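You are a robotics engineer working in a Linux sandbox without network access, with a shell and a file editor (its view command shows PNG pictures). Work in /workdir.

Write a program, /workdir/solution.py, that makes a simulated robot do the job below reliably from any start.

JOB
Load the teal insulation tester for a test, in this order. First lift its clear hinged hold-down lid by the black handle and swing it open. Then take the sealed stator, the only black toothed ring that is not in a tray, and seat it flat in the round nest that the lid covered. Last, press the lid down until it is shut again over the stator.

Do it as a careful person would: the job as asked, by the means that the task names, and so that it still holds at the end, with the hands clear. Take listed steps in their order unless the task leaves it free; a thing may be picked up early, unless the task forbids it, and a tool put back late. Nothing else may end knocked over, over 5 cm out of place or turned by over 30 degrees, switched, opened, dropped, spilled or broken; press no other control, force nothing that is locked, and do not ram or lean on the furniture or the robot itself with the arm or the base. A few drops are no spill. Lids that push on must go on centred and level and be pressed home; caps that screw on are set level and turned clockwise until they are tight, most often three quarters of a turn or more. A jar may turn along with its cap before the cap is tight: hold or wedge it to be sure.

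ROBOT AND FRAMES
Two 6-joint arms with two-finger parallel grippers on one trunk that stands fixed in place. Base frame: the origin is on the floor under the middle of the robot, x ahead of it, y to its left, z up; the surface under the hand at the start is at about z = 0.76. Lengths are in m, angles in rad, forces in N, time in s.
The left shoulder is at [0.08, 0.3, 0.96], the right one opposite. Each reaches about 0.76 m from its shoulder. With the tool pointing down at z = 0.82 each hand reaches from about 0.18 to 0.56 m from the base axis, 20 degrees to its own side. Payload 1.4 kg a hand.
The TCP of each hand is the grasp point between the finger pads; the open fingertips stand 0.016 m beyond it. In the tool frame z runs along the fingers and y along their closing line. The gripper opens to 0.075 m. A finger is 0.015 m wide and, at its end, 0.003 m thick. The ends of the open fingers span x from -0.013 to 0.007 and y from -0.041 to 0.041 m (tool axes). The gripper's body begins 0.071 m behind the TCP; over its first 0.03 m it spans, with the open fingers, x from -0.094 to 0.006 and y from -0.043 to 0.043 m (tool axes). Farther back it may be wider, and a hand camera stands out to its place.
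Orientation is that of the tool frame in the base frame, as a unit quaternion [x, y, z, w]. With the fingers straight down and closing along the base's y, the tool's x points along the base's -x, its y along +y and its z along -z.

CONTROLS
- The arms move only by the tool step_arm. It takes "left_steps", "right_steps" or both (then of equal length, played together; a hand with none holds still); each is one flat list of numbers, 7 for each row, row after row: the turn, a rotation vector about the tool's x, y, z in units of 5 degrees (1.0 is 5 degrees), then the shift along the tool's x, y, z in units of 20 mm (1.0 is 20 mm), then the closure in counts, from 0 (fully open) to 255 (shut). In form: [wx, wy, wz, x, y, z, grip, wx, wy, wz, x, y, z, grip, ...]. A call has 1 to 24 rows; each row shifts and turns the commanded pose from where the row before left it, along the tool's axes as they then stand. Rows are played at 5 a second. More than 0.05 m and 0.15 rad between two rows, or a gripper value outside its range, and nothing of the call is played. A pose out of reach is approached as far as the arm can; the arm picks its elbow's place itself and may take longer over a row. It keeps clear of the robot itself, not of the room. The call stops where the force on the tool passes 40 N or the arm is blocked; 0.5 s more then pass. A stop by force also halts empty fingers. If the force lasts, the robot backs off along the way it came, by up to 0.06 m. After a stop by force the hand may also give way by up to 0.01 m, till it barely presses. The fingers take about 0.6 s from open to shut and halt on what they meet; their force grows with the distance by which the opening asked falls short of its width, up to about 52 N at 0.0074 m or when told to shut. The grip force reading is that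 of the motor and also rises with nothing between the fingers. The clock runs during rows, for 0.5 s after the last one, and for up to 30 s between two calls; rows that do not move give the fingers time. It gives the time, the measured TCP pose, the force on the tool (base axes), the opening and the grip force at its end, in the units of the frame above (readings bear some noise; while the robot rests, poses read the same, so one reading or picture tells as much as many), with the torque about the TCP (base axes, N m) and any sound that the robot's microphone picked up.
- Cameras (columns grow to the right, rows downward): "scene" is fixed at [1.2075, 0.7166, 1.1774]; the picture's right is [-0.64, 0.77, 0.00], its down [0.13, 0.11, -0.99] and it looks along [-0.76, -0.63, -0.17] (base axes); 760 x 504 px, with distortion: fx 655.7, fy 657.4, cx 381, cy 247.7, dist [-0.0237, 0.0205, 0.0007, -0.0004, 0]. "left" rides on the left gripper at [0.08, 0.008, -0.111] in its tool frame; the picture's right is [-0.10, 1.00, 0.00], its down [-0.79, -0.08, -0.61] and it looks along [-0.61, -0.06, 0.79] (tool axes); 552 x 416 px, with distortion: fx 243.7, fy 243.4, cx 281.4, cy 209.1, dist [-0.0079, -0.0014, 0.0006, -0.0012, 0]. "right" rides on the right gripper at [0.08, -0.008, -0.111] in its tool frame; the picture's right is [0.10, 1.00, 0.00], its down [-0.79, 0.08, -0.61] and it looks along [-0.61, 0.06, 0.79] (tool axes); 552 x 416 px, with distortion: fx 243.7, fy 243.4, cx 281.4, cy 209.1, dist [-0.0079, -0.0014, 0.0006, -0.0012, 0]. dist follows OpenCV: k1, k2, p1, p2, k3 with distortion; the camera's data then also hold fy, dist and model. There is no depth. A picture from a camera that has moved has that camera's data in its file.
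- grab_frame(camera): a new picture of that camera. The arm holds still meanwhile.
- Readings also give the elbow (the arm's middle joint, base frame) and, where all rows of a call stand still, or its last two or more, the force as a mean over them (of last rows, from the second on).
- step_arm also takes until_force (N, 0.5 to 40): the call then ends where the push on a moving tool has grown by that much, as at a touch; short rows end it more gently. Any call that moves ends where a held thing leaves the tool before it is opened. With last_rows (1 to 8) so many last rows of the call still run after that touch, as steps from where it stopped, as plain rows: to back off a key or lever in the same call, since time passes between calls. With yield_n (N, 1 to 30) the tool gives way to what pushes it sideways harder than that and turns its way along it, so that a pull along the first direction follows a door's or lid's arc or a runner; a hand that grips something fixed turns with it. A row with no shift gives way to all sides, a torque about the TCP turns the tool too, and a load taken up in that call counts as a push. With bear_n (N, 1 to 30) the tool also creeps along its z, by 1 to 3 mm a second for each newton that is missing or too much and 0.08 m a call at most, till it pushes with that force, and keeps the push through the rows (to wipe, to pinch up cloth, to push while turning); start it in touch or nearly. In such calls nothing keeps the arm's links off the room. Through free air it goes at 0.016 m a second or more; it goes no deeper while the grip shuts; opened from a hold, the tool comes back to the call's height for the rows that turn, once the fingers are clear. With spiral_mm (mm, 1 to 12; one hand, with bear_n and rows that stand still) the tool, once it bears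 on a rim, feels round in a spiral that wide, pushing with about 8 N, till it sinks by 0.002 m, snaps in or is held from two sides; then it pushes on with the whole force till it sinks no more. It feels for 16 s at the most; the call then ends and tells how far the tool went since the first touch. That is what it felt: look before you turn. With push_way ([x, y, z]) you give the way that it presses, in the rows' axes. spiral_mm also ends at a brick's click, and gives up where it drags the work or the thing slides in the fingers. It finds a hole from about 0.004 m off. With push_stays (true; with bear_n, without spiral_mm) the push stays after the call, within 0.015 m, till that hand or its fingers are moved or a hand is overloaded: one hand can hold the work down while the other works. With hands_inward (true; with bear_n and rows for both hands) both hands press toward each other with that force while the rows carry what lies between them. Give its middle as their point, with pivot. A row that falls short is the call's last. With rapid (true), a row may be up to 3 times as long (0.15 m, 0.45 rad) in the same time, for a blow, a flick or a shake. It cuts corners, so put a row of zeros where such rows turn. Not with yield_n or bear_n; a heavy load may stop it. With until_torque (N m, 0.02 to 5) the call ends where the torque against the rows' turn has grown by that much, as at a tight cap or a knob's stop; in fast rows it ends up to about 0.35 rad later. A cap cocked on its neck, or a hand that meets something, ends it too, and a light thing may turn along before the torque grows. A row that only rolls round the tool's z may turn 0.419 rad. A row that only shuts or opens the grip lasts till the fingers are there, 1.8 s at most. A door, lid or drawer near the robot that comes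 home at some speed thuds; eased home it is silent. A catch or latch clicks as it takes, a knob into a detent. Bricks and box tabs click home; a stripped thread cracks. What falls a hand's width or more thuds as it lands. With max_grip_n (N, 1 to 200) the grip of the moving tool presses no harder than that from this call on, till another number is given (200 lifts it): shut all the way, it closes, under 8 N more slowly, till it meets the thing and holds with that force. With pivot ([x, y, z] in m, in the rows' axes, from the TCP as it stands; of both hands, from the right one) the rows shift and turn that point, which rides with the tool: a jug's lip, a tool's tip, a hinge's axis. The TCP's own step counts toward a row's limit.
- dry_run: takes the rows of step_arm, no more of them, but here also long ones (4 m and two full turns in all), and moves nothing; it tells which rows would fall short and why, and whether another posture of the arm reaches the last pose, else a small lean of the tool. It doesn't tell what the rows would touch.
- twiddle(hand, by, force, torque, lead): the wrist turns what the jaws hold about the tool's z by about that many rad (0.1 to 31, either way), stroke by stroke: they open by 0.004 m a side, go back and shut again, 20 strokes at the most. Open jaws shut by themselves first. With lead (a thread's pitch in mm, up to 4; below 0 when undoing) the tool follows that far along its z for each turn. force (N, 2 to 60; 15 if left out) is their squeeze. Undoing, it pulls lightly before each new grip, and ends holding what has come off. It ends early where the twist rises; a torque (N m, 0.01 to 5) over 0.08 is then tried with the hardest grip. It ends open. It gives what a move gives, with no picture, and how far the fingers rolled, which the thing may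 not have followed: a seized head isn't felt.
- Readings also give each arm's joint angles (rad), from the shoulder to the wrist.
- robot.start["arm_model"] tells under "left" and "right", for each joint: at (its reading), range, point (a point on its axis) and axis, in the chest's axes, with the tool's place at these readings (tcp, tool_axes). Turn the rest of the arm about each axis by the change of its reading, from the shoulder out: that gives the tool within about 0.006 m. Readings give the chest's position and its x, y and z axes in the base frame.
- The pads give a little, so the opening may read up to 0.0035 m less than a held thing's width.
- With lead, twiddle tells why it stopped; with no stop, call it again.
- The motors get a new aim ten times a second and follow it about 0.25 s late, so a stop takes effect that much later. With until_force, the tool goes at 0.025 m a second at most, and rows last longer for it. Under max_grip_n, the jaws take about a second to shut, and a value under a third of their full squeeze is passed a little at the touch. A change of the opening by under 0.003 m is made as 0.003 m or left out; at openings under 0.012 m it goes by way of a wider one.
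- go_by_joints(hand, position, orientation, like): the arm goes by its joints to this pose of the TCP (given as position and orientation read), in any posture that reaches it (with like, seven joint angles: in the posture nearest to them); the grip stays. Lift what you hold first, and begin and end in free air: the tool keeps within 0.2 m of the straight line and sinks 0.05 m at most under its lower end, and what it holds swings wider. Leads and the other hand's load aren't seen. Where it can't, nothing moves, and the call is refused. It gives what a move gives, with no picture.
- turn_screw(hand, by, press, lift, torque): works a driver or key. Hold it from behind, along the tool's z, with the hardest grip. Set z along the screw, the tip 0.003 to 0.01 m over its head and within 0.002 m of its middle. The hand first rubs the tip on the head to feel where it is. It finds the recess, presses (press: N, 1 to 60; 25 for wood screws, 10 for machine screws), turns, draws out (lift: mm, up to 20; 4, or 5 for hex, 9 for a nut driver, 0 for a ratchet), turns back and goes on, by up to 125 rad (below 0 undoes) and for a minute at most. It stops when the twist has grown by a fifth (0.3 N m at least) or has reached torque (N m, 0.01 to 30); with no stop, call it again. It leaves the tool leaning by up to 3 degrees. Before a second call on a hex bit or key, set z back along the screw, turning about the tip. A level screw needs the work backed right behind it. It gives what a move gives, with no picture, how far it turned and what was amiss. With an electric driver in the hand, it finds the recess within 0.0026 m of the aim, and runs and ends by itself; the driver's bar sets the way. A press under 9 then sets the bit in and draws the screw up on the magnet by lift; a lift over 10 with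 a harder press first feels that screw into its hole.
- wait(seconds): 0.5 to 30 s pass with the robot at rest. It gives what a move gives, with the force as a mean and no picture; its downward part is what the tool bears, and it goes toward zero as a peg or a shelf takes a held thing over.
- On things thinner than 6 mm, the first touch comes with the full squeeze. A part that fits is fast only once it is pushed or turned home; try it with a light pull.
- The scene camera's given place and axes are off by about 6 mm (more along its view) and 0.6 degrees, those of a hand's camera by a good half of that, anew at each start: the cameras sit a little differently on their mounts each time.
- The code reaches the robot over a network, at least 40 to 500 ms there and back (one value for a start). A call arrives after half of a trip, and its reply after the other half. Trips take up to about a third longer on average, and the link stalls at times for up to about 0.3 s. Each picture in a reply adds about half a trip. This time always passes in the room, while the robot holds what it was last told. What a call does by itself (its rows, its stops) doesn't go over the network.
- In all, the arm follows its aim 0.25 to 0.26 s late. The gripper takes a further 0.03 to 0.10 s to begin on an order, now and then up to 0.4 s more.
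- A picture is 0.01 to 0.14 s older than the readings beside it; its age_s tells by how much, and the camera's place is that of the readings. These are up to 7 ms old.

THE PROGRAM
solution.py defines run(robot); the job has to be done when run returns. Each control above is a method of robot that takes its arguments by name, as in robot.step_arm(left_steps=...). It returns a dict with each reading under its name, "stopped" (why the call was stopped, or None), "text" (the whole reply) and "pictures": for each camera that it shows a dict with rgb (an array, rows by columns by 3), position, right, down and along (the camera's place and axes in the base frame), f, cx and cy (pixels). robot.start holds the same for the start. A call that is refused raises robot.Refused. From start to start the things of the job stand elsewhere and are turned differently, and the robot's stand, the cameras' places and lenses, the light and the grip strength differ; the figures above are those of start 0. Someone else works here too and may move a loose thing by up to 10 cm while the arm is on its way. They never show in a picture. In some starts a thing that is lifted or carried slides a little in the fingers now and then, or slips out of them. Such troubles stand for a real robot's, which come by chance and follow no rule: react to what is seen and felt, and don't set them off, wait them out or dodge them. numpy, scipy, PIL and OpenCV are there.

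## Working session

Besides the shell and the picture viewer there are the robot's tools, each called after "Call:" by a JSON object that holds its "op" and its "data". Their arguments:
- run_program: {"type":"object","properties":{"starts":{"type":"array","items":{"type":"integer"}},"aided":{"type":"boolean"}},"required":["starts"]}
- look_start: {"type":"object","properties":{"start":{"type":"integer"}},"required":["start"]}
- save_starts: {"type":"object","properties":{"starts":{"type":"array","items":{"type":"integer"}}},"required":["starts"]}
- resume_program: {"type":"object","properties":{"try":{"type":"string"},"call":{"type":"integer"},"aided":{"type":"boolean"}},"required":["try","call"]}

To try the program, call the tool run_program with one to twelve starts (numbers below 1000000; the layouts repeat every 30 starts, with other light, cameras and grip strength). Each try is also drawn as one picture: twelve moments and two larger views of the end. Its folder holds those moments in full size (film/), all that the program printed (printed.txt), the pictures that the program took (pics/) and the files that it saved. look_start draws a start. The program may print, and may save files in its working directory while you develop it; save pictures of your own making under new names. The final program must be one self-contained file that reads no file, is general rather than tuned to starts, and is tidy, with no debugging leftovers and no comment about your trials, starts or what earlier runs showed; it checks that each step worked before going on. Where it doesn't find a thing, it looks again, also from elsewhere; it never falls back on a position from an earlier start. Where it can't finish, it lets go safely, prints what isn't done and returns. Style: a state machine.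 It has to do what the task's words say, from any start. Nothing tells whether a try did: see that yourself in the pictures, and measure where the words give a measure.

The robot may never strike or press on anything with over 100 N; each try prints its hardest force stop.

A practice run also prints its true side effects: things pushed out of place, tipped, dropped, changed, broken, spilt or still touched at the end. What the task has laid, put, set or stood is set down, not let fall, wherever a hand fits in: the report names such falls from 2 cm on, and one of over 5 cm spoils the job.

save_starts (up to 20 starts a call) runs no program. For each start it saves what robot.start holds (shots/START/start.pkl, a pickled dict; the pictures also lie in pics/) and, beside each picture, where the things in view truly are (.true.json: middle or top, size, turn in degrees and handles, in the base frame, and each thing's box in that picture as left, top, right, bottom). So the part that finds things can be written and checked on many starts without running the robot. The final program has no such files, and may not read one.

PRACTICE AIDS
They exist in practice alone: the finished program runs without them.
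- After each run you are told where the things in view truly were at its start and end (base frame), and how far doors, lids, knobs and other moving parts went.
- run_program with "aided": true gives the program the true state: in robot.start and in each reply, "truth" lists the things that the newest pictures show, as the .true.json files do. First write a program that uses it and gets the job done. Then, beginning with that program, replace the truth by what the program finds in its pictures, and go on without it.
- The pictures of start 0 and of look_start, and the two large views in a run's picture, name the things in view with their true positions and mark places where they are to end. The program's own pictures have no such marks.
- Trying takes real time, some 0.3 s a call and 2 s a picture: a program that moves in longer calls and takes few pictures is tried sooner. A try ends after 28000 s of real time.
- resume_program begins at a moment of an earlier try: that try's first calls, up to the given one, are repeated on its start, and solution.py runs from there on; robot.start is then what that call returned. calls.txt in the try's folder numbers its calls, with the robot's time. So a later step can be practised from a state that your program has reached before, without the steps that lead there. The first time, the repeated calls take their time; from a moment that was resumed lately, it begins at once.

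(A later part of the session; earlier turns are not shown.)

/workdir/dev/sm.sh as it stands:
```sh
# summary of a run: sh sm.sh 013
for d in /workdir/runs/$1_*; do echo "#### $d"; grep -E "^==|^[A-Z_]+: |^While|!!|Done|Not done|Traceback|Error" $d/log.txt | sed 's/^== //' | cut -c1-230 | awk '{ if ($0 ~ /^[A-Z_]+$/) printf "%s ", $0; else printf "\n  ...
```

Call:
{"op": "run_program", "data": {"starts": [13,15,16,18,20,21,22,23,24,25,27,29], "aided": true}}

```text
start 13: the program ran to its end; ended at 187 s after 153 calls; force stops 0; side effects: none; picture: runs/017_start13/film.png
truly, at the start (base frame, m): tester lid middle [0.542, 0.065, 0.847], turned to -0.0 degrees (shut 0.0, open 95.0); sealed stator middle [0.294, -0.096, 0.773], turned -5.0 degrees; ink pad middle [0.485, 0.365, 0.768], turned -90.0 degrees; marker pen middle [0.47, 0.235, 0.769], turned -8.0 degrees; pad of batch slips middle [0.325, 0.24, 0.764], turned -86.0 degrees; rubber stamp middle [0.31, 0.39, 0.799], turned -86.0 degrees; rag middle [0.33, -0.422, 0.769], its own corners [[0.25, -0.411, 0.761], [0.256, -0.497, 0.77], [0.418, -0.413, 0.766], [0.397, -0.359, 0.76]], 58% lying open; drip pan middle [0.527, -0.39, 0.768], turned -88.0 degrees; grooved block middle [0.31, -0.458, 0.765], turned -63.0 degrees; nozzle cap middle [0.52, -0.45, 0.784], turned -90.0 degrees; test button middle [0.51, -0.08, 0.814], slid to -0.0 (shut 0.0, open 0.004); contact pad middle [0.545, 0.065, 0.837], slid to -0.0 (shut 0.0, open 0.003); tool drawer middle [0.443, 0.13, 0.664], slid to 0.0 (shut 0.0, open 0.3); insulation tester cord middle [0.683, 0.27, 0.769]; tester power switch middle [0.558, -0.03, 0.822], turned to -0.0 degrees (shut 0.0, open 50.0); insulation tester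 plug middle [0.71, 0.383, 0.835], turned 0.0 degrees
truly, at the end (base frame, m): tester lid middle [0.541, 0.065, 0.847], turned to -0.0 degrees (shut 0.0, open 95.0); sealed stator middle [0.546, 0.066, 0.825], turned 46.0 degrees; tester nest top [0.545, 0.065, 0.812], turned -90.0 degrees; rag middle [0.33, -0.422, 0.769], its own corners [[0.25, -0.411, 0.761], [0.256, -0.497, 0.77], [0.418, -0.413, 0.766], [0.397, -0.359, 0.76]], 58% lying open; rubber stamp middle [0.31, 0.39, 0.799], turned -86.0 degrees; grooved block middle [0.31, -0.458, 0.765], turned -63.0 degrees; pad of batch slips middle [0.325, 0.24, 0.764], turned -86.0 degrees; ink pad middle [0.485, 0.365, 0.768], turned -90.0 degrees; sealant tube middle [0.378, -0.585, 0.77], turned 122.0 degrees; marker pen middle [0.47, 0.235, 0.769], turned -8.0 degrees; nozzle cap middle [0.52, -0.45, 0.784], turned -90.0 degrees; drip pan middle [0.527, -0.39, 0.768], turned -88.0 degrees; bare stator middle [0.34, -0.754, 0.802], turned -90.0 degrees; contact pad middle [0.545, 0.065, 0.838], slid to 0.001 (shut 0.0, open 0.003); bare stator middle [0.338, -0.756, 0.774], turned -109.0 degrees; bare stator middle [0.448, -0.756, 0.774], turned -58.0 degrees
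truly, parts that move: tester lid turns from 0 (shut) to 95 (open) degrees: -0 at the start, -0 to 95 on the way, -0 at the end; test button slides from 0 (shut) to 4 (open) mm: -0 at the start, -0 to -0 on the way, -0 at the end; contact pad slides from 0 (shut) to 3 (open) mm: -0 at the start, -0 to 1 on the way, 1 at the end; tool drawer slides from 0 (shut) to 300 (open) mm: 0 at the start, 0 to 0 on the way, 0 at the end; tester power switch turns from 0 (shut) to 50 (open) degrees: -0 at the start, -0 to -0 on the way, -0 at the end; solvent spray trigger turns from 0 (shut) to 20 (open) degrees: -0 at the start, -0 to -0 on the way, -0 at the end
Done: the stator is seated and the lid is shut.

start 15: the program ran to its end; ended at 221 s after 195 calls; force stops 0; side effects: none; picture: runs/017_start15/film.png
truly, at the start (base frame, m): tester lid middle [0.542, 0.065, 0.847], turned to -0.0 degrees (shut 0.0, open 95.0); sealed stator middle [0.342, -0.161, 0.773], turned -95.0 degrees; tester nest top [0.545, 0.065, 0.812], turned -90.0 degrees; pad of batch slips middle [0.325, 0.24, 0.764], turned -86.0 degrees; marker pen middle [0.47, 0.235, 0.769], turned -8.0 degrees; ink pad middle [0.485, 0.365, 0.768], turned -90.0 degrees; rubber stamp middle [0.31, 0.39, 0.799], turned -86.0 degrees; rag middle [0.33, -0.422, 0.769], its own corners [[0.25, -0.411, 0.761], [0.256, -0.497, 0.77], [0.418, -0.413, 0.766], [0.397, -0.359, 0.76]], 58% lying open; drip pan middle [0.527, -0.39, 0.768], turned -88.0 degrees; grooved block middle [0.31, -0.458, 0.765], turned -63.0 degrees; nozzle cap middle [0.52, -0.45, 0.784], turned -90.0 degrees; test button middle [0.51, -0.08, 0.814], slid to -0.0 (shut 0.0, open 0.004); contact pad middle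 [0.545, 0.065, 0.837], slid to -0.0 (shut 0.0, open 0.003); sealant tube middle [0.378, -0.585, 0.77], turned 122.0 degrees; insulation tester cord middle [0.683, 0.27, 0.769]; tester power switch middle [0.558, -0.03, 0.822], turned to -0.0 degrees (shut 0.0, open 50.0)
truly, at the end (base frame, m): tester lid middle [0.542, 0.065, 0.847], turned to -0.0 degrees (shut 0.0, open 95.0); sealed stator middle [0.545, 0.065, 0.825], turned -48.0 degrees; tester nest top [0.545, 0.065, 0.812], turned -90.0 degrees; rag middle [0.33, -0.422, 0.769], its own corners [[0.25, -0.411, 0.761], [0.256, -0.497, 0.77], [0.418, -0.413, 0.766], [0.397, -0.359, 0.76]], 58% lying open; grooved block middle [0.31, -0.458, 0.765], turned -63.0 degrees; rubber stamp middle [0.31, 0.39, 0.799], turned -86.0 degrees; pad of batch slips middle [0.325, 0.24, 0.764], turned -86.0 degrees; ink pad middle [0.485, 0.365, 0.768], turned -90.0 degrees; marker pen middle [0.47, 0.235, 0.769], turned -8.0 degrees; sealant tube middle [0.378, -0.585, 0.77], turned 122.0 degrees; nozzle cap middle [0.52, -0.45, 0.784], turned -90.0 degrees; drip pan middle [0.527, -0.39, 0.768], turned -88.0 degrees; contact pad middle [0.545, 0.065, 0.838], slid to 0.001 (shut 0.0, open 0.003); bare stator middle [0.34, -0.754, 0.802], turned -90.0 degrees; bare stator middle [0.338, -0.756, 0.774], turned -109.0 degrees; insulation tester plug middle [0.71, 0.383, 0.835], turned 0.0 degrees
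truly, parts that move: tester lid turns from 0 (shut) to 95 (open) degrees: -0 at the start, -0 to 95 on the way, -0 at the end; test button slides from 0 (shut) to 4 (open) mm: -0 at the start, -0 to -0 on the way, -0 at the end; contact pad slides from 0 (shut) to 3 (open) mm: -0 at the start, -0 to 1 on the way, 1 at the end; tester power switch turns from 0 (shut) to 50 (open) degrees: -0 at the start, -0 to -0 on the way, -0 at the end; solvent spray trigger turns from 0 (shut) to 20 (open) degrees: -0 at the start, -0 to -0 on the way, -0 at the end
Done: the stator is seated and the lid is shut.

start 16: the program ran to its end; ended at 228 s after 161 calls; force stops 0; side effects: none; picture: runs/017_start16/film.png
truly, at the start (base frame, m): tester lid middle [0.592, 0.065, 0.847], turned to -0.0 degrees (shut 0.0, open 95.0); sealed stator middle [0.445, 0.022, 0.773], turned -168.0 degrees; tester nest top [0.595, 0.065, 0.812], turned -90.0 degrees; rubber stamp middle [0.36, 0.39, 0.799], turned -86.0 degrees; pad of batch slips middle [0.375, 0.24, 0.764], turned -86.0 degrees; rag middle [0.38, -0.422, 0.769], its own corners [[0.3, -0.411, 0.761], [0.306, -0.497, 0.77], [0.468, -0.413, 0.766], [0.447, -0.359, 0.76]], 58% lying open; ink pad middle [0.535, 0.365, 0.768], turned -90.0 degrees; marker pen middle [0.52, 0.235, 0.769], turned -8.0 degrees; grooved block middle [0.36, -0.458, 0.765], turned -63.0 degrees; drip pan middle [0.577, -0.39, 0.768], turned -88.0 degrees; test button middle [0.56, -0.08, 0.814], slid to -0.0 (shut 0.0, open 0.004); sealant tube middle [0.428, -0.585, 0.77], turned 122.0 degrees; contact pad middle [0.595, 0.065, 0.837], slid to -0.0 (shut 0.0, open 0.003); tester power switch middle [0.608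, -0.03, 0.822], turned to -0.0 degrees (shut 0.0, open 50.0); insulation tester cord middle [0.733, 0.27, 0.769]; insulation tester plug middle [0.76, 0.383, 0.835], turned 0.0 degrees
truly, at the end (base frame, m): tester lid middle [0.591, 0.065, 0.847], turned to -0.0 degrees (shut 0.0, open 95.0); sealed stator middle [0.595, 0.066, 0.825], turned -138.0 degrees; tester nest top [0.595, 0.065, 0.812], turned -90.0 degrees; grooved block middle [0.36, -0.458, 0.765], turned -63.0 degrees; rag middle [0.38, -0.422, 0.769], its own corners [[0.3, -0.411, 0.761], [0.306, -0.497, 0.77], [0.468, -0.413, 0.766], [0.447, -0.359, 0.76]], 58% lying open; rubber stamp middle [0.36, 0.39, 0.799], turned -86.0 degrees; pad of batch slips middle [0.375, 0.24, 0.764], turned -86.0 degrees; sealant tube middle [0.428, -0.585, 0.77], turned 122.0 degrees; ink pad middle [0.535, 0.365, 0.768], turned -90.0 degrees; marker pen middle [0.52, 0.235, 0.769], turned -8.0 degrees; nozzle cap middle [0.57, -0.45, 0.784], turned -90.0 degrees; drip pan middle [0.577, -0.39, 0.768], turned -88.0 degrees; bare stator middle [0.39, -0.754, 0.802], turned -90.0 degrees; bare stator middle [0.388, -0.756, 0.774], turned -109.0 degrees; contact pad middle [0.595, 0.065, 0.838], slid to 0.001 (shut 0.0, open 0.003); bare stator middle [0.498, -0.756, 0.774], turned -58.0 degrees
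truly, parts that move: tester lid turns from 0 (shut) to 95 (open) degrees: -0 at the start, -0 to 95 on the way, -0 at the end; test button slides from 0 (shut) to 4 (open) mm: -0 at the start, -0 to -0 on the way, -0 at the end; contact pad slides from 0 (shut) to 3 (open) mm: -0 at the start, -0 to 1 on the way, 1 at the end; tester power switch turns from 0 (shut) to 50 (open) degrees: -0 at the start, -0 to -0 on the way, -0 at the end; solvent spray trigger turns from 0 (shut) to 20 (open) degrees: -0 at the start, -0 to -0 on the way, -0 at the end
Done: the stator is seated and the lid is shut.

start 18: the program ran to its end; ended at 184 s after 155 calls; force stops 0; side effects: none; picture: runs/017_start18/film.png
truly, at the start (base frame, m): tester lid middle [0.542, 0.115, 0.847], turned to -0.0 degrees (shut 0.0, open 95.0); sealed stator middle [0.31, 0.008, 0.773], turned -53.0 degrees; tester nest top [0.545, 0.115, 0.812], turned -90.0 degrees; marker pen middle [0.47, 0.285, 0.769], turned -8.0 degrees; pad of batch slips middle [0.325, 0.29, 0.764], turned -86.0 degrees; rag middle [0.33, -0.372, 0.769], its own corners [[0.25, -0.361, 0.761], [0.256, -0.447, 0.77], [0.418, -0.363, 0.766], [0.397, -0.309, 0.76]], 58% lying open; ink pad middle [0.485, 0.415, 0.768], turned -90.0 degrees; drip pan middle [0.527, -0.34, 0.768], turned -88.0 degrees; grooved block middle [0.31, -0.408, 0.765], turned -63.0 degrees; nozzle cap middle [0.52, -0.4, 0.784], turned -90.0 degrees; rubber stamp middle [0.31, 0.44, 0.799], turned -86.0 degrees; contact pad middle [0.545, 0.115, 0.837], slid to -0.0 (shut 0.0, open 0.003); sealant tube middle [0.378, -0.535, 0.77], turned 122.0 degrees; test button middle [0.51, -0.03, 0.814], slid to -0.0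 (shut 0.0, open 0.004); insulation tester cord middle [0.683, 0.32, 0.769]; insulation tester middle [0.58, 0.06, 0.827], turned -90.0 degrees
truly, at the end (base frame, m): tester lid middle [0.542, 0.115, 0.847], turned to -0.0 degrees (shut 0.0, open 95.0); sealed stator middle [0.546, 0.115, 0.825], turned -3.0 degrees; tester nest top [0.545, 0.115, 0.812], turned -90.0 degrees; grooved block middle [0.31, -0.408, 0.765], turned -63.0 degrees; rag middle [0.33, -0.372, 0.769], its own corners [[0.25, -0.361, 0.761], [0.256, -0.447, 0.77], [0.418, -0.363, 0.766], [0.397, -0.309, 0.76]], 58% lying open; pad of batch slips middle [0.325, 0.29, 0.764], turned -86.0 degrees; sealant tube middle [0.378, -0.535, 0.77], turned 122.0 degrees; marker pen middle [0.47, 0.285, 0.769], turned -8.0 degrees; rubber stamp middle [0.31, 0.44, 0.799], turned -86.0 degrees; ink pad middle [0.485, 0.415, 0.768], turned -90.0 degrees; nozzle cap middle [0.52, -0.4, 0.784], turned -90.0 degrees; contact pad middle [0.545, 0.115, 0.838], slid to 0.001 (shut 0.0, open 0.003); drip pan middle [0.527, -0.34, 0.768], turned -88.0 degrees; bare stator middle [0.34, -0.704, 0.802], turned -90.0 degrees; bare stator middle [0.338, -0.706, 0.774], turned -109.0 degrees; bare stator middle [0.448, -0.706, 0.774], turned -58.0 degrees
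truly, parts that move: tester lid turns from 0 (shut) to 95 (open) degrees: -0 at the start, -0 to 95 on the way, -0 at the end; contact pad slides from 0 (shut) to 3 (open) mm: -0 at the start, -0 to 1 on the way, 1 at the end; test button slides from 0 (shut) to 4 (open) mm: -0 at the start, -0 to -0 on the way, -0 at the end; tester power switch turns from 0 (shut) to 50 (open) degrees: -0 at the start, -0 to -0 on the way, -0 at the end; solvent spray trigger turns from 0 (shut) to 20 (open) degrees: -0 at the start, -0 to -0 on the way, -0 at the end
Done: the stator is seated and the lid is shut.

start 20: the program ran to its end; ended at 180 s after 155 calls; force stops 0; side effects: none; picture: runs/017_start20/film.png
truly, at the start (base frame, m): tester lid middle [0.592, 0.065, 0.847], turned to -0.0 degrees (shut 0.0, open 95.0); sealed stator middle [0.427, -0.059, 0.773], turned -137.0 degrees; tester nest top [0.595, 0.065, 0.812], turned -90.0 degrees; pad of batch slips middle [0.375, 0.24, 0.764], turned -86.0 degrees; rubber stamp middle [0.36, 0.39, 0.799], turned -86.0 degrees; rag middle [0.38, -0.422, 0.769], its own corners [[0.3, -0.411, 0.761], [0.306, -0.497, 0.77], [0.468, -0.413, 0.766], [0.447, -0.359, 0.76]], 58% lying open; ink pad middle [0.535, 0.365, 0.768], turned -90.0 degrees; marker pen middle [0.52, 0.235, 0.769], turned -8.0 degrees; grooved block middle [0.36, -0.458, 0.765], turned -63.0 degrees; drip pan middle [0.577, -0.39, 0.768], turned -88.0 degrees; nozzle cap middle [0.57, -0.45, 0.784], turned -90.0 degrees; test button middle [0.56, -0.08, 0.814], slid to -0.0 (shut 0.0, open 0.004); sealant tube middle [0.428, -0.585, 0.77], turned 122.0 degrees; contact pad middle [0.595, 0.065, 0.837], slid to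 -0.0 (shut 0.0, open 0.003); tester power switch middle [0.608, -0.03, 0.822], turned to -0.0 degrees (shut 0.0, open 50.0); insulation tester cord middle [0.733, 0.27, 0.769]
truly, at the end (base frame, m): tester lid middle [0.592, 0.065, 0.847], turned to -0.0 degrees (shut 0.0, open 95.0); sealed stator middle [0.596, 0.065, 0.825], turned -95.0 degrees; tester nest top [0.595, 0.065, 0.812], turned -90.0 degrees; rubber stamp middle [0.36, 0.39, 0.799], turned -86.0 degrees; grooved block middle [0.36, -0.458, 0.765], turned -63.0 degrees; rag middle [0.38, -0.422, 0.769], its own corners [[0.3, -0.411, 0.761], [0.306, -0.497, 0.77], [0.468, -0.413, 0.766], [0.447, -0.359, 0.76]], 58% lying open; pad of batch slips middle [0.375, 0.24, 0.764], turned -86.0 degrees; sealant tube middle [0.428, -0.585, 0.77], turned 122.0 degrees; ink pad middle [0.535, 0.365, 0.768], turned -90.0 degrees; marker pen middle [0.52, 0.235, 0.769], turned -8.0 degrees; nozzle cap middle [0.57, -0.45, 0.784], turned -90.0 degrees; drip pan middle [0.577, -0.39, 0.768], turned -88.0 degrees; bare stator middle [0.39, -0.754, 0.802], turned -90.0 degrees; bare stator middle [0.388, -0.756, 0.774], turned -109.0 degrees; contact pad middle [0.595, 0.065, 0.838], slid to 0.001 (shut 0.0, open 0.003); bare stator middle [0.498, -0.756, 0.774], turned -58.0 degrees
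truly, parts that move: tester lid turns from 0 (shut) to 95 (open) degrees: -0 at the start, -0 to 95 on the way, -0 at the end; test button slides from 0 (shut) to 4 (open) mm: -0 at the start, -0 to -0 on the way, -0 at the end; contact pad slides from 0 (shut) to 3 (open) mm: -0 at the start, -0 to 1 on the way, 1 at the end; tester power switch turns from 0 (shut) to 50 (open) degrees: -0 at the start, -0 to -0 on the way, -0 at the end; solvent spray trigger turns from 0 (shut) to 20 (open) degrees: -0 at the start, -0 to -0 on the way, -0 at the end
Done: the stator is seated and the lid is shut.

start 21: the program ran to its end; ended at 166 s after 151 calls; force stops 0; side effects: none; picture: runs/017_start21/film.png
truly, at the start (base frame, m): tester lid middle [0.542, 0.065, 0.847], turned to -0.0 degrees (shut 0.0, open 95.0); sealed stator middle [0.294, -0.195, 0.773], turned 180.0 degrees; tester nest top [0.545, 0.065, 0.812], turned -90.0 degrees; pad of batch slips middle [0.325, 0.24, 0.764], turned -86.0 degrees; marker pen middle [0.47, 0.235, 0.769], turned -8.0 degrees; ink pad middle [0.485, 0.365, 0.768], turned -90.0 degrees; rubber stamp middle [0.31, 0.39, 0.799], turned -86.0 degrees; rag middle [0.33, -0.422, 0.769], its own corners [[0.25, -0.411, 0.761], [0.256, -0.497, 0.77], [0.418, -0.413, 0.766], [0.397, -0.359, 0.76]], 58% lying open; drip pan middle [0.527, -0.39, 0.768], turned -88.0 degrees; grooved block middle [0.31, -0.458, 0.765], turned -63.0 degrees; nozzle cap middle [0.52, -0.45, 0.784], turned -90.0 degrees; test button middle [0.51, -0.08, 0.814], slid to -0.0 (shut 0.0, open 0.004); contact pad middle [0.545, 0.065, 0.837], slid to -0.0 (shut 0.0, open 0.003); sealant tube middle [0.378, -0.585,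 0.77], turned 122.0 degrees; insulation tester cord middle [0.683, 0.27, 0.769]; tester power switch middle [0.558, -0.03, 0.822], turned to -0.0 degrees (shut 0.0, open 50.0)
truly, at the end (base frame, m): tester lid middle [0.542, 0.065, 0.847], turned to -0.0 degrees (shut 0.0, open 95.0); sealed stator middle [0.545, 0.065, 0.825], turned -138.0 degrees; rag middle [0.33, -0.422, 0.769], its own corners [[0.25, -0.411, 0.761], [0.256, -0.497, 0.77], [0.418, -0.413, 0.766], [0.397, -0.359, 0.76]], 58% lying open; rubber stamp middle [0.31, 0.39, 0.799], turned -86.0 degrees; grooved block middle [0.31, -0.458, 0.765], turned -63.0 degrees; pad of batch slips middle [0.325, 0.24, 0.764], turned -86.0 degrees; ink pad middle [0.485, 0.365, 0.768], turned -90.0 degrees; sealant tube middle [0.378, -0.585, 0.77], turned 122.0 degrees; marker pen middle [0.47, 0.235, 0.769], turned -8.0 degrees; nozzle cap middle [0.52, -0.45, 0.784], turned -90.0 degrees; drip pan middle [0.527, -0.39, 0.768], turned -88.0 degrees; bare stator middle [0.34, -0.754, 0.802], turned -90.0 degrees; contact pad middle [0.545, 0.065, 0.838], slid to 0.001 (shut 0.0, open 0.003); bare stator middle [0.338, -0.756, 0.774], turned -109.0 degrees; bare stator middle [0.448, -0.756, 0.774], turned -58.0 degrees; insulation tester plug middle [0.71, 0.383, 0.835], turned 0.0 degrees
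truly, parts that move: tester lid turns from 0 (shut) to 95 (open) degrees: -0 at the start, -0 to 95 on the way, -0 at the end; test button slides from 0 (shut) to 4 (open) mm: -0 at the start, -0 to -0 on the way, -0 at the end; contact pad slides from 0 (shut) to 3 (open) mm: -0 at the start, -0 to 1 on the way, 1 at the end; tester power switch turns from 0 (shut) to 50 (open) degrees: -0 at the start, -0 to -0 on the way, -0 at the end
Done: the stator is seated and the lid is shut.

start 22: the program ran to its end; ended at 209 s after 150 calls; force stops 0; side effects: none; picture: runs/017_start22/film.png
truly, at the start (base frame, m): tester lid middle [0.592, 0.065, 0.847], turned to -0.0 degrees (shut 0.0, open 95.0); sealed stator middle [0.365, -0.075, 0.773], turned -166.0 degrees; tester nest top [0.595, 0.065, 0.812], turned -90.0 degrees; rubber stamp middle [0.36, 0.39, 0.799], turned -86.0 degrees; pad of batch slips middle [0.375, 0.24, 0.764], turned -86.0 degrees; rag middle [0.38, -0.422, 0.769], its own corners [[0.3, -0.411, 0.761], [0.306, -0.497, 0.77], [0.468, -0.413, 0.766], [0.447, -0.359, 0.76]], 58% lying open; ink pad middle [0.535, 0.365, 0.768], turned -90.0 degrees; marker pen middle [0.52, 0.235, 0.769], turned -8.0 degrees; grooved block middle [0.36, -0.458, 0.765], turned -63.0 degrees; drip pan middle [0.577, -0.39, 0.768], turned -88.0 degrees; nozzle cap middle [0.57, -0.45, 0.784], turned -90.0 degrees; test button middle [0.56, -0.08, 0.814], slid to -0.0 (shut 0.0, open 0.004); sealant tube middle [0.428, -0.585, 0.77], turned 122.0 degrees; contact pad middle [0.595, 0.065, 0.837], slid to -0.0 (shut 0.0, open 0.003); tester power switch middle [0.608, -0.03, 0.822], turned to -0.0 degrees (shut 0.0, open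 50.0); insulation tester cord middle [0.733, 0.27, 0.769]
truly, at the end (base frame, m): tester lid middle [0.592, 0.065, 0.847], turned to -0.0 degrees (shut 0.0, open 95.0); sealed stator middle [0.596, 0.065, 0.825], turned -139.0 degrees; tester nest top [0.595, 0.065, 0.812], turned -90.0 degrees; rubber stamp middle [0.36, 0.39, 0.799], turned -86.0 degrees; rag middle [0.38, -0.422, 0.769], its own corners [[0.3, -0.411, 0.761], [0.306, -0.497, 0.77], [0.468, -0.413, 0.766], [0.447, -0.359, 0.76]], 58% lying open; grooved block middle [0.36, -0.458, 0.765], turned -63.0 degrees; pad of batch slips middle [0.375, 0.24, 0.764], turned -86.0 degrees; sealant tube middle [0.428, -0.585, 0.77], turned 122.0 degrees; ink pad middle [0.535, 0.365, 0.768], turned -90.0 degrees; marker pen middle [0.52, 0.235, 0.769], turned -8.0 degrees; nozzle cap middle [0.57, -0.45, 0.784], turned -90.0 degrees; drip pan middle [0.577, -0.39, 0.768], turned -88.0 degrees; bare stator middle [0.39, -0.754, 0.802], turned -90.0 degrees; bare stator middle [0.388, -0.756, 0.774], turned -109.0 degrees; contact pad middle [0.595, 0.065, 0.838], slid to 0.001 (shut 0.0, open 0.003); bare stator middle [0.498, -0.756, 0.774], turned -58.0 degrees
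truly, parts that move: tester lid turns from 0 (shut) to 95 (open) degrees: -0 at the start, -0 to 95 on the way, -0 at the end; test button slides from 0 (shut) to 4 (open) mm: -0 at the start, -0 to -0 on the way, -0 at the end; contact pad slides from 0 (shut) to 3 (open) mm: -0 at the start, -0 to 1 on the way, 1 at the end; tester power switch turns from 0 (shut) to 50 (open) degrees: -0 at the start, -0 to -0 on the way, -0 at the end; solvent spray trigger turns from 0 (shut) to 20 (open) degrees: -0 at the start, -0 to -0 on the way, -0 at the end
Done: the stator is seated and the lid is shut.

start 23: the program ran to its end; ended at 232 s after 161 calls; force stops 0; side effects: none; picture: runs/017_start23/film.png
truly, at the start (base frame, m): tester lid middle [0.592, 0.065, 0.847], turned to -0.0 degrees (shut 0.0, open 95.0); sealed stator middle [0.337, -0.106, 0.773], turned 100.0 degrees; tester nest top [0.595, 0.065, 0.812], turned -90.0 degrees; pad of batch slips middle [0.375, 0.24, 0.764], turned -86.0 degrees; rubber stamp middle [0.36, 0.39, 0.799], turned -86.0 degrees; rag middle [0.38, -0.422, 0.769], its own corners [[0.3, -0.411, 0.761], [0.306, -0.497, 0.77], [0.468, -0.413, 0.766], [0.447, -0.359, 0.76]], 58% lying open; marker pen middle [0.52, 0.235, 0.769], turned -8.0 degrees; ink pad middle [0.535, 0.365, 0.768], turned -90.0 degrees; grooved block middle [0.36, -0.458, 0.765], turned -63.0 degrees; drip pan middle [0.577, -0.39, 0.768], turned -88.0 degrees; nozzle cap middle [0.57, -0.45, 0.784], turned -90.0 degrees; test button middle [0.56, -0.08, 0.814], slid to -0.0 (shut 0.0, open 0.004); contact pad middle [0.595, 0.065, 0.837], slid to -0.0 (shut 0.0, open 0.003); sealant tube middle [0.428, -0.585, 0.77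], turned 122.0 degrees; tester power switch middle [0.608, -0.03, 0.822], turned to -0.0 degrees (shut 0.0, open 50.0); insulation tester cord middle [0.733, 0.27, 0.769]
truly, at the end (base frame, m): tester lid middle [0.592, 0.065, 0.847], turned to -0.0 degrees (shut 0.0, open 95.0); sealed stator middle [0.596, 0.065, 0.825], turned 131.0 degrees; tester nest top [0.595, 0.065, 0.812], turned -90.0 degrees; rubber stamp middle [0.36, 0.39, 0.799], turned -86.0 degrees; grooved block middle [0.36, -0.458, 0.765], turned -63.0 degrees; rag middle [0.38, -0.422, 0.769], its own corners [[0.3, -0.411, 0.761], [0.306, -0.497, 0.77], [0.468, -0.413, 0.766], [0.447, -0.359, 0.76]], 58% lying open; pad of batch slips middle [0.375, 0.24, 0.764], turned -86.0 degrees; sealant tube middle [0.428, -0.585, 0.77], turned 122.0 degrees; ink pad middle [0.535, 0.365, 0.768], turned -90.0 degrees; marker pen middle [0.52, 0.235, 0.769], turned -8.0 degrees; nozzle cap middle [0.57, -0.45, 0.784], turned -90.0 degrees; drip pan middle [0.577, -0.39, 0.768], turned -88.0 degrees; bare stator middle [0.39, -0.754, 0.802], turned -90.0 degrees; bare stator middle [0.388, -0.756, 0.774], turned -109.0 degrees; contact pad middle [0.595, 0.065, 0.838], slid to 0.001 (shut 0.0, open 0.003); bare stator middle [0.498, -0.756, 0.774], turned -58.0 degrees
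truly, parts that move: tester lid turns from 0 (shut) to 95 (open) degrees: -0 at the start, -0 to 95 on the way, -0 at the end; test button slides from 0 (shut) to 4 (open) mm: -0 at the start, -0 to -0 on the way, -0 at the end; contact pad slides from 0 (shut) to 3 (open) mm: -0 at the start, -0 to 1 on the way, 1 at the end; tester power switch turns from 0 (shut) to 50 (open) degrees: -0 at the start, -0 to -0 on the way, -0 at the end; solvent spray trigger turns from 0 (shut) to 20 (open) degrees: -0 at the start, -0 to -0 on the way, -0 at the end; tool drawer slides from 0 (shut) to 300 (open) mm: 0 at the start, 0 to 0 on the way, 0 at the end
Done: the stator is seated and the lid is shut.

start 24: the program ran to its end; ended at 181 s after 154 calls; force stops 0; side effects: none; picture: runs/017_start24/film.png
truly, at the start (base frame, m): tester lid middle [0.542, 0.015, 0.847], turned to -0.0 degrees (shut 0.0, open 95.0); sealed stator middle [0.331, -0.174, 0.773], turned 83.0 degrees; tester nest top [0.545, 0.015, 0.812], turned -90.0 degrees; rubber stamp middle [0.31, 0.34, 0.799], turned -86.0 degrees; ink pad middle [0.485, 0.315, 0.768], turned -90.0 degrees; pad of batch slips middle [0.325, 0.19, 0.764], turned -86.0 degrees; marker pen middle [0.47, 0.185, 0.769], turned -8.0 degrees; test button middle [0.51, -0.13, 0.814], slid to -0.0 (shut 0.0, open 0.004); rag middle [0.33, -0.472, 0.769], its own corners [[0.25, -0.461, 0.761], [0.256, -0.547, 0.77], [0.418, -0.463, 0.766], [0.397, -0.409, 0.76]], 58% lying open; drip pan middle [0.527, -0.44, 0.768], turned -88.0 degrees; nozzle cap middle [0.52, -0.5, 0.784], turned -90.0 degrees; grooved block middle [0.31, -0.508, 0.765], turned -63.0 degrees; tester power switch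 middle [0.558, -0.08, 0.822], turned to -0.0 degrees (shut 0.0, open 50.0); insulation tester cord middle [0.683, 0.22, 0.769]; contact pad middle [0.545, 0.015, 0.837], slid to -0.0 (shut 0.0, open 0.003); insulation tester middle [0.58, -0.04, 0.827], turned -90.0 degrees
truly, at the end (base frame, m): tester lid middle [0.542, 0.015, 0.847], turned to -0.0 degrees (shut 0.0, open 95.0); sealed stator middle [0.546, 0.016, 0.825], turned 130.0 degrees; tester nest top [0.545, 0.015, 0.812], turned -90.0 degrees; rubber stamp middle [0.31, 0.34, 0.799], turned -86.0 degrees; rag middle [0.33, -0.472, 0.769], its own corners [[0.25, -0.461, 0.761], [0.256, -0.547, 0.77], [0.418, -0.463, 0.766], [0.397, -0.409, 0.76]], 58% lying open; grooved block middle [0.31, -0.508, 0.765], turned -63.0 degrees; ink pad middle [0.485, 0.315, 0.768], turned -90.0 degrees; pad of batch slips middle [0.325, 0.19, 0.764], turned -86.0 degrees; nozzle cap middle [0.52, -0.5, 0.784], turned -90.0 degrees; marker pen middle [0.47, 0.185, 0.769], turned -8.0 degrees; drip pan middle [0.527, -0.44, 0.768], turned -88.0 degrees; sealant tube middle [0.378, -0.635, 0.77], turned 122.0 degrees; insulation tester plug middle [0.71, 0.333, 0.835], turned 0.0 degrees; contact pad middle [0.545, 0.015, 0.838], slid to 0.001 (shut 0.0, open 0.003); bare stator middle [0.34, -0.804, 0.802], turned -90.0 degrees; insulation tester cord middle [0.683, 0.22, 0.769]
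truly, parts that move: tester lid turns from 0 (shut) to 95 (open) degrees: -0 at the start, -0 to 95 on the way, -0 at the end; test button slides from 0 (shut) to 4 (open) mm: -0 at the start, -0 to -0 on the way, -0 at the end; tester power switch turns from 0 (shut) to 50 (open) degrees: -0 at the start, -0 to -0 on the way, -0 at the end; contact pad slides from 0 (shut) to 3 (open) mm: -0 at the start, -0 to 1 on the way, 1 at the end; solvent spray trigger turns from 0 (shut) to 20 (open) degrees: -0 at the start, -0 to -0 on the way, -0 at the end
Done: the stator is seated and the lid is shut.

start 25: the program ran to its end; ended at 221 s after 167 calls; force stops 0; side effects: none; picture: runs/017_start25/film.png
truly, at the start (base frame, m): tester lid middle [0.542, 0.065, 0.847], turned to -0.0 degrees (shut 0.0, open 95.0); sealed stator middle [0.29, -0.12, 0.773], turned -53.0 degrees; tester nest top [0.545, 0.065, 0.812], turned -90.0 degrees; marker pen middle [0.47, 0.235, 0.769], turned -8.0 degrees; ink pad middle [0.485, 0.365, 0.768], turned -90.0 degrees; pad of batch slips middle [0.325, 0.24, 0.764], turned -86.0 degrees; rubber stamp middle [0.31, 0.39, 0.799], turned -86.0 degrees; rag middle [0.33, -0.422, 0.769], its own corners [[0.25, -0.411, 0.761], [0.256, -0.497, 0.77], [0.418, -0.413, 0.766], [0.397, -0.359, 0.76]], 58% lying open; drip pan middle [0.527, -0.39, 0.768], turned -88.0 degrees; grooved block middle [0.31, -0.458, 0.765], turned -63.0 degrees; test button middle [0.51, -0.08, 0.814], slid to -0.0 (shut 0.0, open 0.004); contact pad middle [0.545, 0.065, 0.837], slid to -0.0 (shut 0.0, open 0.003); insulation tester cord middle [0.683, 0.27, 0.769]; sealant tube middle [0.378, -0.585, 0.77], turned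 122.0 degrees; tester power switch middle [0.558, -0.03, 0.822], turned to -0.0 degrees (shut 0.0, open 50.0); insulation tester middle [0.58, 0.01, 0.827], turned -90.0 degrees
truly, at the end (base frame, m): tester lid middle [0.542, 0.065, 0.847], turned to -0.0 degrees (shut 0.0, open 95.0); sealed stator middle [0.544, 0.065, 0.825], turned -7.0 degrees; tester nest top [0.545, 0.065, 0.812], turned -90.0 degrees; rag middle [0.33, -0.422, 0.769], its own corners [[0.25, -0.411, 0.761], [0.256, -0.497, 0.77], [0.418, -0.413, 0.766], [0.397, -0.359, 0.76]], 58% lying open; rubber stamp middle [0.31, 0.39, 0.799], turned -86.0 degrees; grooved block middle [0.31, -0.458, 0.765], turned -63.0 degrees; ink pad middle [0.485, 0.365, 0.768], turned -90.0 degrees; pad of batch slips middle [0.325, 0.24, 0.764], turned -86.0 degrees; sealant tube middle [0.378, -0.585, 0.77], turned 122.0 degrees; marker pen middle [0.47, 0.235, 0.769], turned -8.0 degrees; nozzle cap middle [0.52, -0.45, 0.784], turned -90.0 degrees; drip pan middle [0.527, -0.39, 0.768], turned -88.0 degrees; bare stator middle [0.34, -0.754, 0.802], turned -90.0 degrees; contact pad middle [0.545, 0.065, 0.838], slid to 0.001 (shut 0.0, open 0.003); bare stator middle [0.338, -0.756, 0.774], turned -109.0 degrees; insulation tester plug middle [0.71, 0.383, 0.835], turned 0.0 degrees
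truly, parts that move: tester lid turns from 0 (shut) to 95 (open) degrees: -0 at the start, -0 to 95 on the way, -0 at the end; test button slides from 0 (shut) to 4 (open) mm: -0 at the start, -0 to -0 on the way, -0 at the end; contact pad slides from 0 (shut) to 3 (open) mm: -0 at the start, -0 to 1 on the way, 1 at the end; tester power switch turns from 0 (shut) to 50 (open) degrees: -0 at the start, -0 to -0 on the way, -0 at the end; solvent spray trigger turns from 0 (shut) to 20 (open) degrees: -0 at the start, -0 to -0 on the way, -0 at the end
Done: the stator is seated and the lid is shut.

start 27: the program ran to its end; ended at 248 s after 167 calls; force stops 0; side effects: none; picture: runs/017_start27/film.png
truly, at the start (base frame, m): tester lid middle [0.542, 0.115, 0.847], turned to -0.0 degrees (shut 0.0, open 95.0); sealed stator middle [0.298, 0.065, 0.773], turned 32.0 degrees; tester nest top [0.545, 0.115, 0.812], turned -90.0 degrees; marker pen middle [0.47, 0.285, 0.769], turned -8.0 degrees; pad of batch slips middle [0.325, 0.29, 0.764], turned -86.0 degrees; rag middle [0.33, -0.372, 0.769], its own corners [[0.25, -0.361, 0.761], [0.256, -0.447, 0.77], [0.418, -0.363, 0.766], [0.397, -0.309, 0.76]], 58% lying open; ink pad middle [0.485, 0.415, 0.768], turned -90.0 degrees; drip pan middle [0.527, -0.34, 0.768], turned -88.0 degrees; grooved block middle [0.31, -0.408, 0.765], turned -63.0 degrees; nozzle cap middle [0.52, -0.4, 0.784], turned -90.0 degrees; rubber stamp middle [0.31, 0.44, 0.799], turned -86.0 degrees; contact pad middle [0.545, 0.115, 0.837], slid to -0.0 (shut 0.0, open 0.003); sealant tube middle [0.378, -0.535, 0.77], turned 122.0 degrees; test button middle [0.51, -0.03, 0.814], slid to -0.0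 (shut 0.0, open 0.004); insulation tester cord middle [0.683, 0.32, 0.769]; insulation tester middle [0.58, 0.06, 0.827], turned -90.0 degrees
truly, at the end (base frame, m): tester lid middle [0.541, 0.115, 0.847], turned to -0.0 degrees (shut 0.0, open 95.0); sealed stator middle [0.545, 0.116, 0.825], turned 41.0 degrees; tester nest top [0.545, 0.115, 0.812], turned -90.0 degrees; grooved block middle [0.31, -0.408, 0.765], turned -63.0 degrees; rag middle [0.33, -0.372, 0.769], its own corners [[0.25, -0.361, 0.761], [0.256, -0.447, 0.77], [0.418, -0.363, 0.766], [0.397, -0.309, 0.76]], 58% lying open; sealant tube middle [0.378, -0.535, 0.77], turned 122.0 degrees; pad of batch slips middle [0.325, 0.29, 0.764], turned -86.0 degrees; rubber stamp middle [0.31, 0.44, 0.799], turned -86.0 degrees; marker pen middle [0.47, 0.285, 0.769], turned -8.0 degrees; ink pad middle [0.485, 0.415, 0.768], turned -90.0 degrees; nozzle cap middle [0.52, -0.4, 0.784], turned -90.0 degrees; bare stator middle [0.34, -0.704, 0.802], turned -90.0 degrees; drip pan middle [0.527, -0.34, 0.768], turned -88.0 degrees; bare stator middle [0.338, -0.706, 0.774], turned -109.0 degrees; contact pad middle [0.545, 0.115, 0.838], slid to 0.001 (shut 0.0, open 0.003); bare stator middle [0.448, -0.706, 0.774], turned -58.0 degrees
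truly, parts that move: tester lid turns from 0 (shut) to 95 (open) degrees: -0 at the start, -0 to 95 on the way, -0 at the end; contact pad slides from 0 (shut) to 3 (open) mm: -0 at the start, -0 to 1 on the way, 1 at the end; test button slides from 0 (shut) to 4 (open) mm: -0 at the start, -0 to -0 on the way, -0 at the end; tester power switch turns from 0 (shut) to 50 (open) degrees: -0 at the start, -0 to -0 on the way, -0 at the end; solvent spray trigger turns from 0 (shut) to 20 (open) degrees: -0 at the start, -0 to -0 on the way, -0 at the end
Done: the stator is seated and the lid is shut.

start 29: the program ran to its end; ended at 200 s after 164 calls; force stops 0; side effects: none; picture: runs/017_start29/film.png
truly, at the start (base frame, m): tester lid middle [0.492, 0.015, 0.847], turned to -0.0 degrees (shut 0.0, open 95.0); sealed stator middle [0.336, -0.174, 0.773], turned 137.0 degrees; tester nest top [0.495, 0.015, 0.812], turned -90.0 degrees; ink pad middle [0.435, 0.315, 0.768], turned -90.0 degrees; marker pen middle [0.42, 0.185, 0.769], turned -8.0 degrees; rubber stamp middle [0.26, 0.34, 0.799], turned -86.0 degrees; test button middle [0.46, -0.13, 0.814], slid to -0.0 (shut 0.0, open 0.004); drip pan middle [0.477, -0.44, 0.768], turned -88.0 degrees; pad of batch slips middle [0.275, 0.19, 0.764], turned -86.0 degrees; nozzle cap middle [0.47, -0.5, 0.784], turned -90.0 degrees; rag middle [0.28, -0.472, 0.769], its own corners [[0.2, -0.461, 0.761], [0.206, -0.547, 0.77], [0.368, -0.463, 0.766], [0.347, -0.409, 0.76]], 58% lying open; tester power switch middle [0.508, -0.08, 0.822], turned to -0.0 degrees (shut 0.0, open 50.0); insulation tester cord middle [0.633, 0.22, 0.769]; contact pad middle [0.495, 0.015, 0.837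], slid to -0.0 (shut 0.0, open 0.003); parts brush middle [0.67, -0.4, 0.777], turned -82.0 degrees; solvent spray middle [0.705, -0.265, 0.895], turned -82.0 degrees
truly, at the end (base frame, m): tester lid middle [0.492, 0.015, 0.847], turned to -0.0 degrees (shut 0.0, open 95.0); sealed stator middle [0.496, 0.015, 0.825], turned -141.0 degrees; tester nest top [0.495, 0.015, 0.812], turned -90.0 degrees; rag middle [0.28, -0.472, 0.769], its own corners [[0.2, -0.461, 0.761], [0.206, -0.547, 0.77], [0.368, -0.463, 0.766], [0.347, -0.409, 0.76]], 58% lying open; ink pad middle [0.435, 0.315, 0.768], turned -90.0 degrees; rubber stamp middle [0.26, 0.34, 0.799], turned -86.0 degrees; nozzle cap middle [0.47, -0.5, 0.784], turned -90.0 degrees; grooved block middle [0.26, -0.508, 0.765], turned -63.0 degrees; drip pan middle [0.477, -0.44, 0.768], turned -88.0 degrees; marker pen middle [0.42, 0.185, 0.769], turned -8.0 degrees; pad of batch slips middle [0.275, 0.19, 0.764], turned -86.0 degrees; sealant tube middle [0.328, -0.635, 0.77], turned 122.0 degrees; insulation tester plug middle [0.66, 0.333, 0.835], turned 0.0 degrees; insulation tester cord middle [0.633, 0.22, 0.769]; contact pad middle [0.495, 0.015, 0.838], slid to 0.001 (shut 0.0, open 0.003); parts brush middle [0.67, -0.4, 0.777], turned -82.0 degrees
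truly, parts that move: tester lid turns from 0 (shut) to 95 (open) degrees: -0 at the start, -0 to 95 on the way, -0 at the end; test button slides from 0 (shut) to 4 (open) mm: -0 at the start, -0 to -0 on the way, -0 at the end; tester power switch turns from 0 (shut) to 50 (open) degrees: -0 at the start, -0 to -0 on the way, -0 at the end; contact pad slides from 0 (shut) to 3 (open) mm: -0 at the start, -0 to 1 on the way, 1 at the end; solvent spray trigger turns from 0 (shut) to 20 (open) degrees: -0 at the start, -0 to -0 on the way, -0 at the end
Done: the stator is seated and the lid is shut.
```

```bash
cd /workdir/dev; sh sm.sh 017
```

```text
#### /workdir/runs/017_start13
FIND_TESTER CHECK_OPEN LIFT_LID CHECK_OPEN PUSH_LID CHECK_OPEN FIND_STATOR GRASP_STATOR SEAT_STATOR CHECK_SEAT CHECK_SHUT DRAW_LID CHECK_SHUT PRESS_LID 
     !! step_arm {'heard': 'click'}
CHECK_SHUT 
  Done: the stator is seated and the lid is shut.
   look#19 inspections:789  LID -0.0 ST [  1.   1. 812.] yaw 1.0 tilt 0
#### /workdir/runs/017_start15
FIND_TESTER CHECK_OPEN LIFT_LID CHECK_OPEN PUSH_LID CHECK_OPEN FIND_STATOR GRASP_STATOR SEAT_STATOR 
     !! step_arm {'stopped in row 9 (left hand)': 'the held thing left the tool; the commanded pose is now the measured one'}

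  SEAT_STATOR: the left arm was stopped: stopped in row 9 (left hand): the held thing left the tool; the commanded pose is now the measured one
CHECK_SEAT FIND_STATOR GRASP_STATOR SEAT_STATOR CHECK_SEAT CHECK_SHUT DRAW_LID CHECK_SHUT PRESS_LID 
     !! step_arm {'heard': 'click'}
CHECK_SHUT 
  Done: the stator is seated and the lid is shut.
   look#27 inspections:789  LID -0.0 ST [  0.   0. 812.] yaw 42.0 tilt 0
#### /workdir/runs/017_start16
FIND_TESTER CHECK_OPEN LIFT_LID CHECK_OPEN PUSH_LID CHECK_OPEN FIND_STATOR GRASP_STATOR SEAT_STATOR CHECK_SEAT CHECK_SHUT DRAW_LID CHECK_SHUT PRESS_LID 
     !! step_arm {'heard': 'click'}
CHECK_SHUT 
  Done: the stator is seated and the lid is shut.
   look#19 inspections:789  LID -0.0 ST [  0.   1. 812.] yaw 42.0 tilt 0
#### /workdir/runs/017_start18
FIND_TESTER CHECK_OPEN LIFT_LID CHECK_OPEN PUSH_LID CHECK_OPEN FIND_STATOR GRASP_STATOR SEAT_STATOR CHECK_SEAT CHECK_SHUT DRAW_LID CHECK_SHUT PRESS_LID 
     !! step_arm {'heard': 'click'}
CHECK_SHUT 
  Done: the stator is seated and the lid is shut.
   look#19 inspections:789  LID -0.0 ST [  1.   0. 812.] yaw 42.0 tilt 0
#### /workdir/runs/017_start20
FIND_TESTER CHECK_OPEN LIFT_LID CHECK_OPEN PUSH_LID CHECK_OPEN FIND_STATOR GRASP_STATOR SEAT_STATOR CHECK_SEAT CHECK_SHUT DRAW_LID CHECK_SHUT PRESS_LID 
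     !! step_arm {'heard': 'click'}
CHECK_SHUT 
  Done: the stator is seated and the lid is shut.
   look#19 inspections:789  LID -0.0 ST [  1.   0. 812.] yaw 40.0 tilt 0
#### /workdir/runs/017_start21
FIND_TESTER CHECK_OPEN LIFT_LID CHECK_OPEN PUSH_LID CHECK_OPEN FIND_STATOR GRASP_STATOR SEAT_STATOR CHECK_SEAT CHECK_SHUT DRAW_LID CHECK_SHUT PRESS_LID 
     !! step_arm {'heard': 'click'}
CHECK_SHUT 
  Done: the stator is seated and the lid is shut.
   look#19 inspections:789  LID -0.0 ST [  0.   0. 812.] yaw 42.0 tilt 0
#### /workdir/runs/017_start22
FIND_TESTER CHECK_OPEN LIFT_LID CHECK_OPEN PUSH_LID CHECK_OPEN FIND_STATOR GRASP_STATOR SEAT_STATOR CHECK_SEAT CHECK_SHUT DRAW_LID CHECK_SHUT PRESS_LID 
     !! step_arm {'heard': 'click'}
CHECK_SHUT 
  Done: the stator is seated and the lid is shut.
   look#19 inspections:789  LID -0.0 ST [  1.   0. 812.] yaw 41.0 tilt 0
#### /workdir/runs/017_start23
FIND_TESTER CHECK_OPEN LIFT_LID CHECK_OPEN PUSH_LID CHECK_OPEN FIND_STATOR GRASP_STATOR SEAT_STATOR CHECK_SEAT CHECK_SHUT DRAW_LID CHECK_SHUT PRESS_LID 
     !! step_arm {'heard': 'click'}
CHECK_SHUT 
  Done: the stator is seated and the lid is shut.
   look#21 inspections:789  LID -0.0 ST [  1.   0. 812.] yaw 41.0 tilt 0
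#### /workdir/runs/017_start24
FIND_TESTER CHECK_OPEN LIFT_LID CHECK_OPEN PUSH_LID CHECK_OPEN FIND_STATOR GRASP_STATOR SEAT_STATOR CHECK_SEAT CHECK_SHUT DRAW_LID CHECK_SHUT PRESS_LID 
     !! step_arm {'heard': 'click'}
CHECK_SHUT 
  Done: the stator is seated and the lid is shut.
   look#19 inspections:789  LID -0.0 ST [  1.   1. 812.] yaw 40.0 tilt 0
#### /workdir/runs/017_start25
FIND_TESTER CHECK_OPEN LIFT_LID CHECK_OPEN PUSH_LID CHECK_OPEN FIND_STATOR GRASP_STATOR 
  GRASP_STATOR: the stator isn't where it was seen
FIND_STATOR GRASP_STATOR SEAT_STATOR CHECK_SEAT CHECK_SHUT DRAW_LID CHECK_SHUT PRESS_LID 
     !! step_arm {'heard': 'click'}
CHECK_SHUT 
  Done: the stator is seated and the lid is shut.
   look#21 inspections:789  LID -0.0 ST [ -1.   0. 812.] yaw 38.0 tilt 0
#### /workdir/runs/017_start27
FIND_TESTER CHECK_OPEN LIFT_LID CHECK_OPEN PUSH_LID CHECK_OPEN FIND_STATOR GRASP_STATOR 
  GRASP_STATOR: the stator isn't where it was seen
FIND_STATOR GRASP_STATOR SEAT_STATOR CHECK_SEAT CHECK_SHUT DRAW_LID CHECK_SHUT PRESS_LID 
     !! step_arm {'heard': 'click'}
CHECK_SHUT 
  Done: the stator is seated and the lid is shut.
   look#22 inspections:789  LID -0.0 ST [  0.   1. 812.] yaw 41.0 tilt 0
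#### /workdir/runs/017_start29
FIND_TESTER CHECK_OPEN LIFT_LID CHECK_OPEN PUSH_LID CHECK_OPEN FIND_STATOR GRASP_STATOR 
  GRASP_STATOR: the stator isn't where it was seen
FIND_STATOR GRASP_STATOR SEAT_STATOR CHECK_SEAT CHECK_SHUT DRAW_LID CHECK_SHUT PRESS_LID 
     !! step_arm {'heard': 'click'}
CHECK_SHUT 
  Done: the stator is seated and the lid is shut.
   look#22 inspections:789  LID -0.0 ST [  1.   0. 812.] yaw 39.0 tilt 0
```

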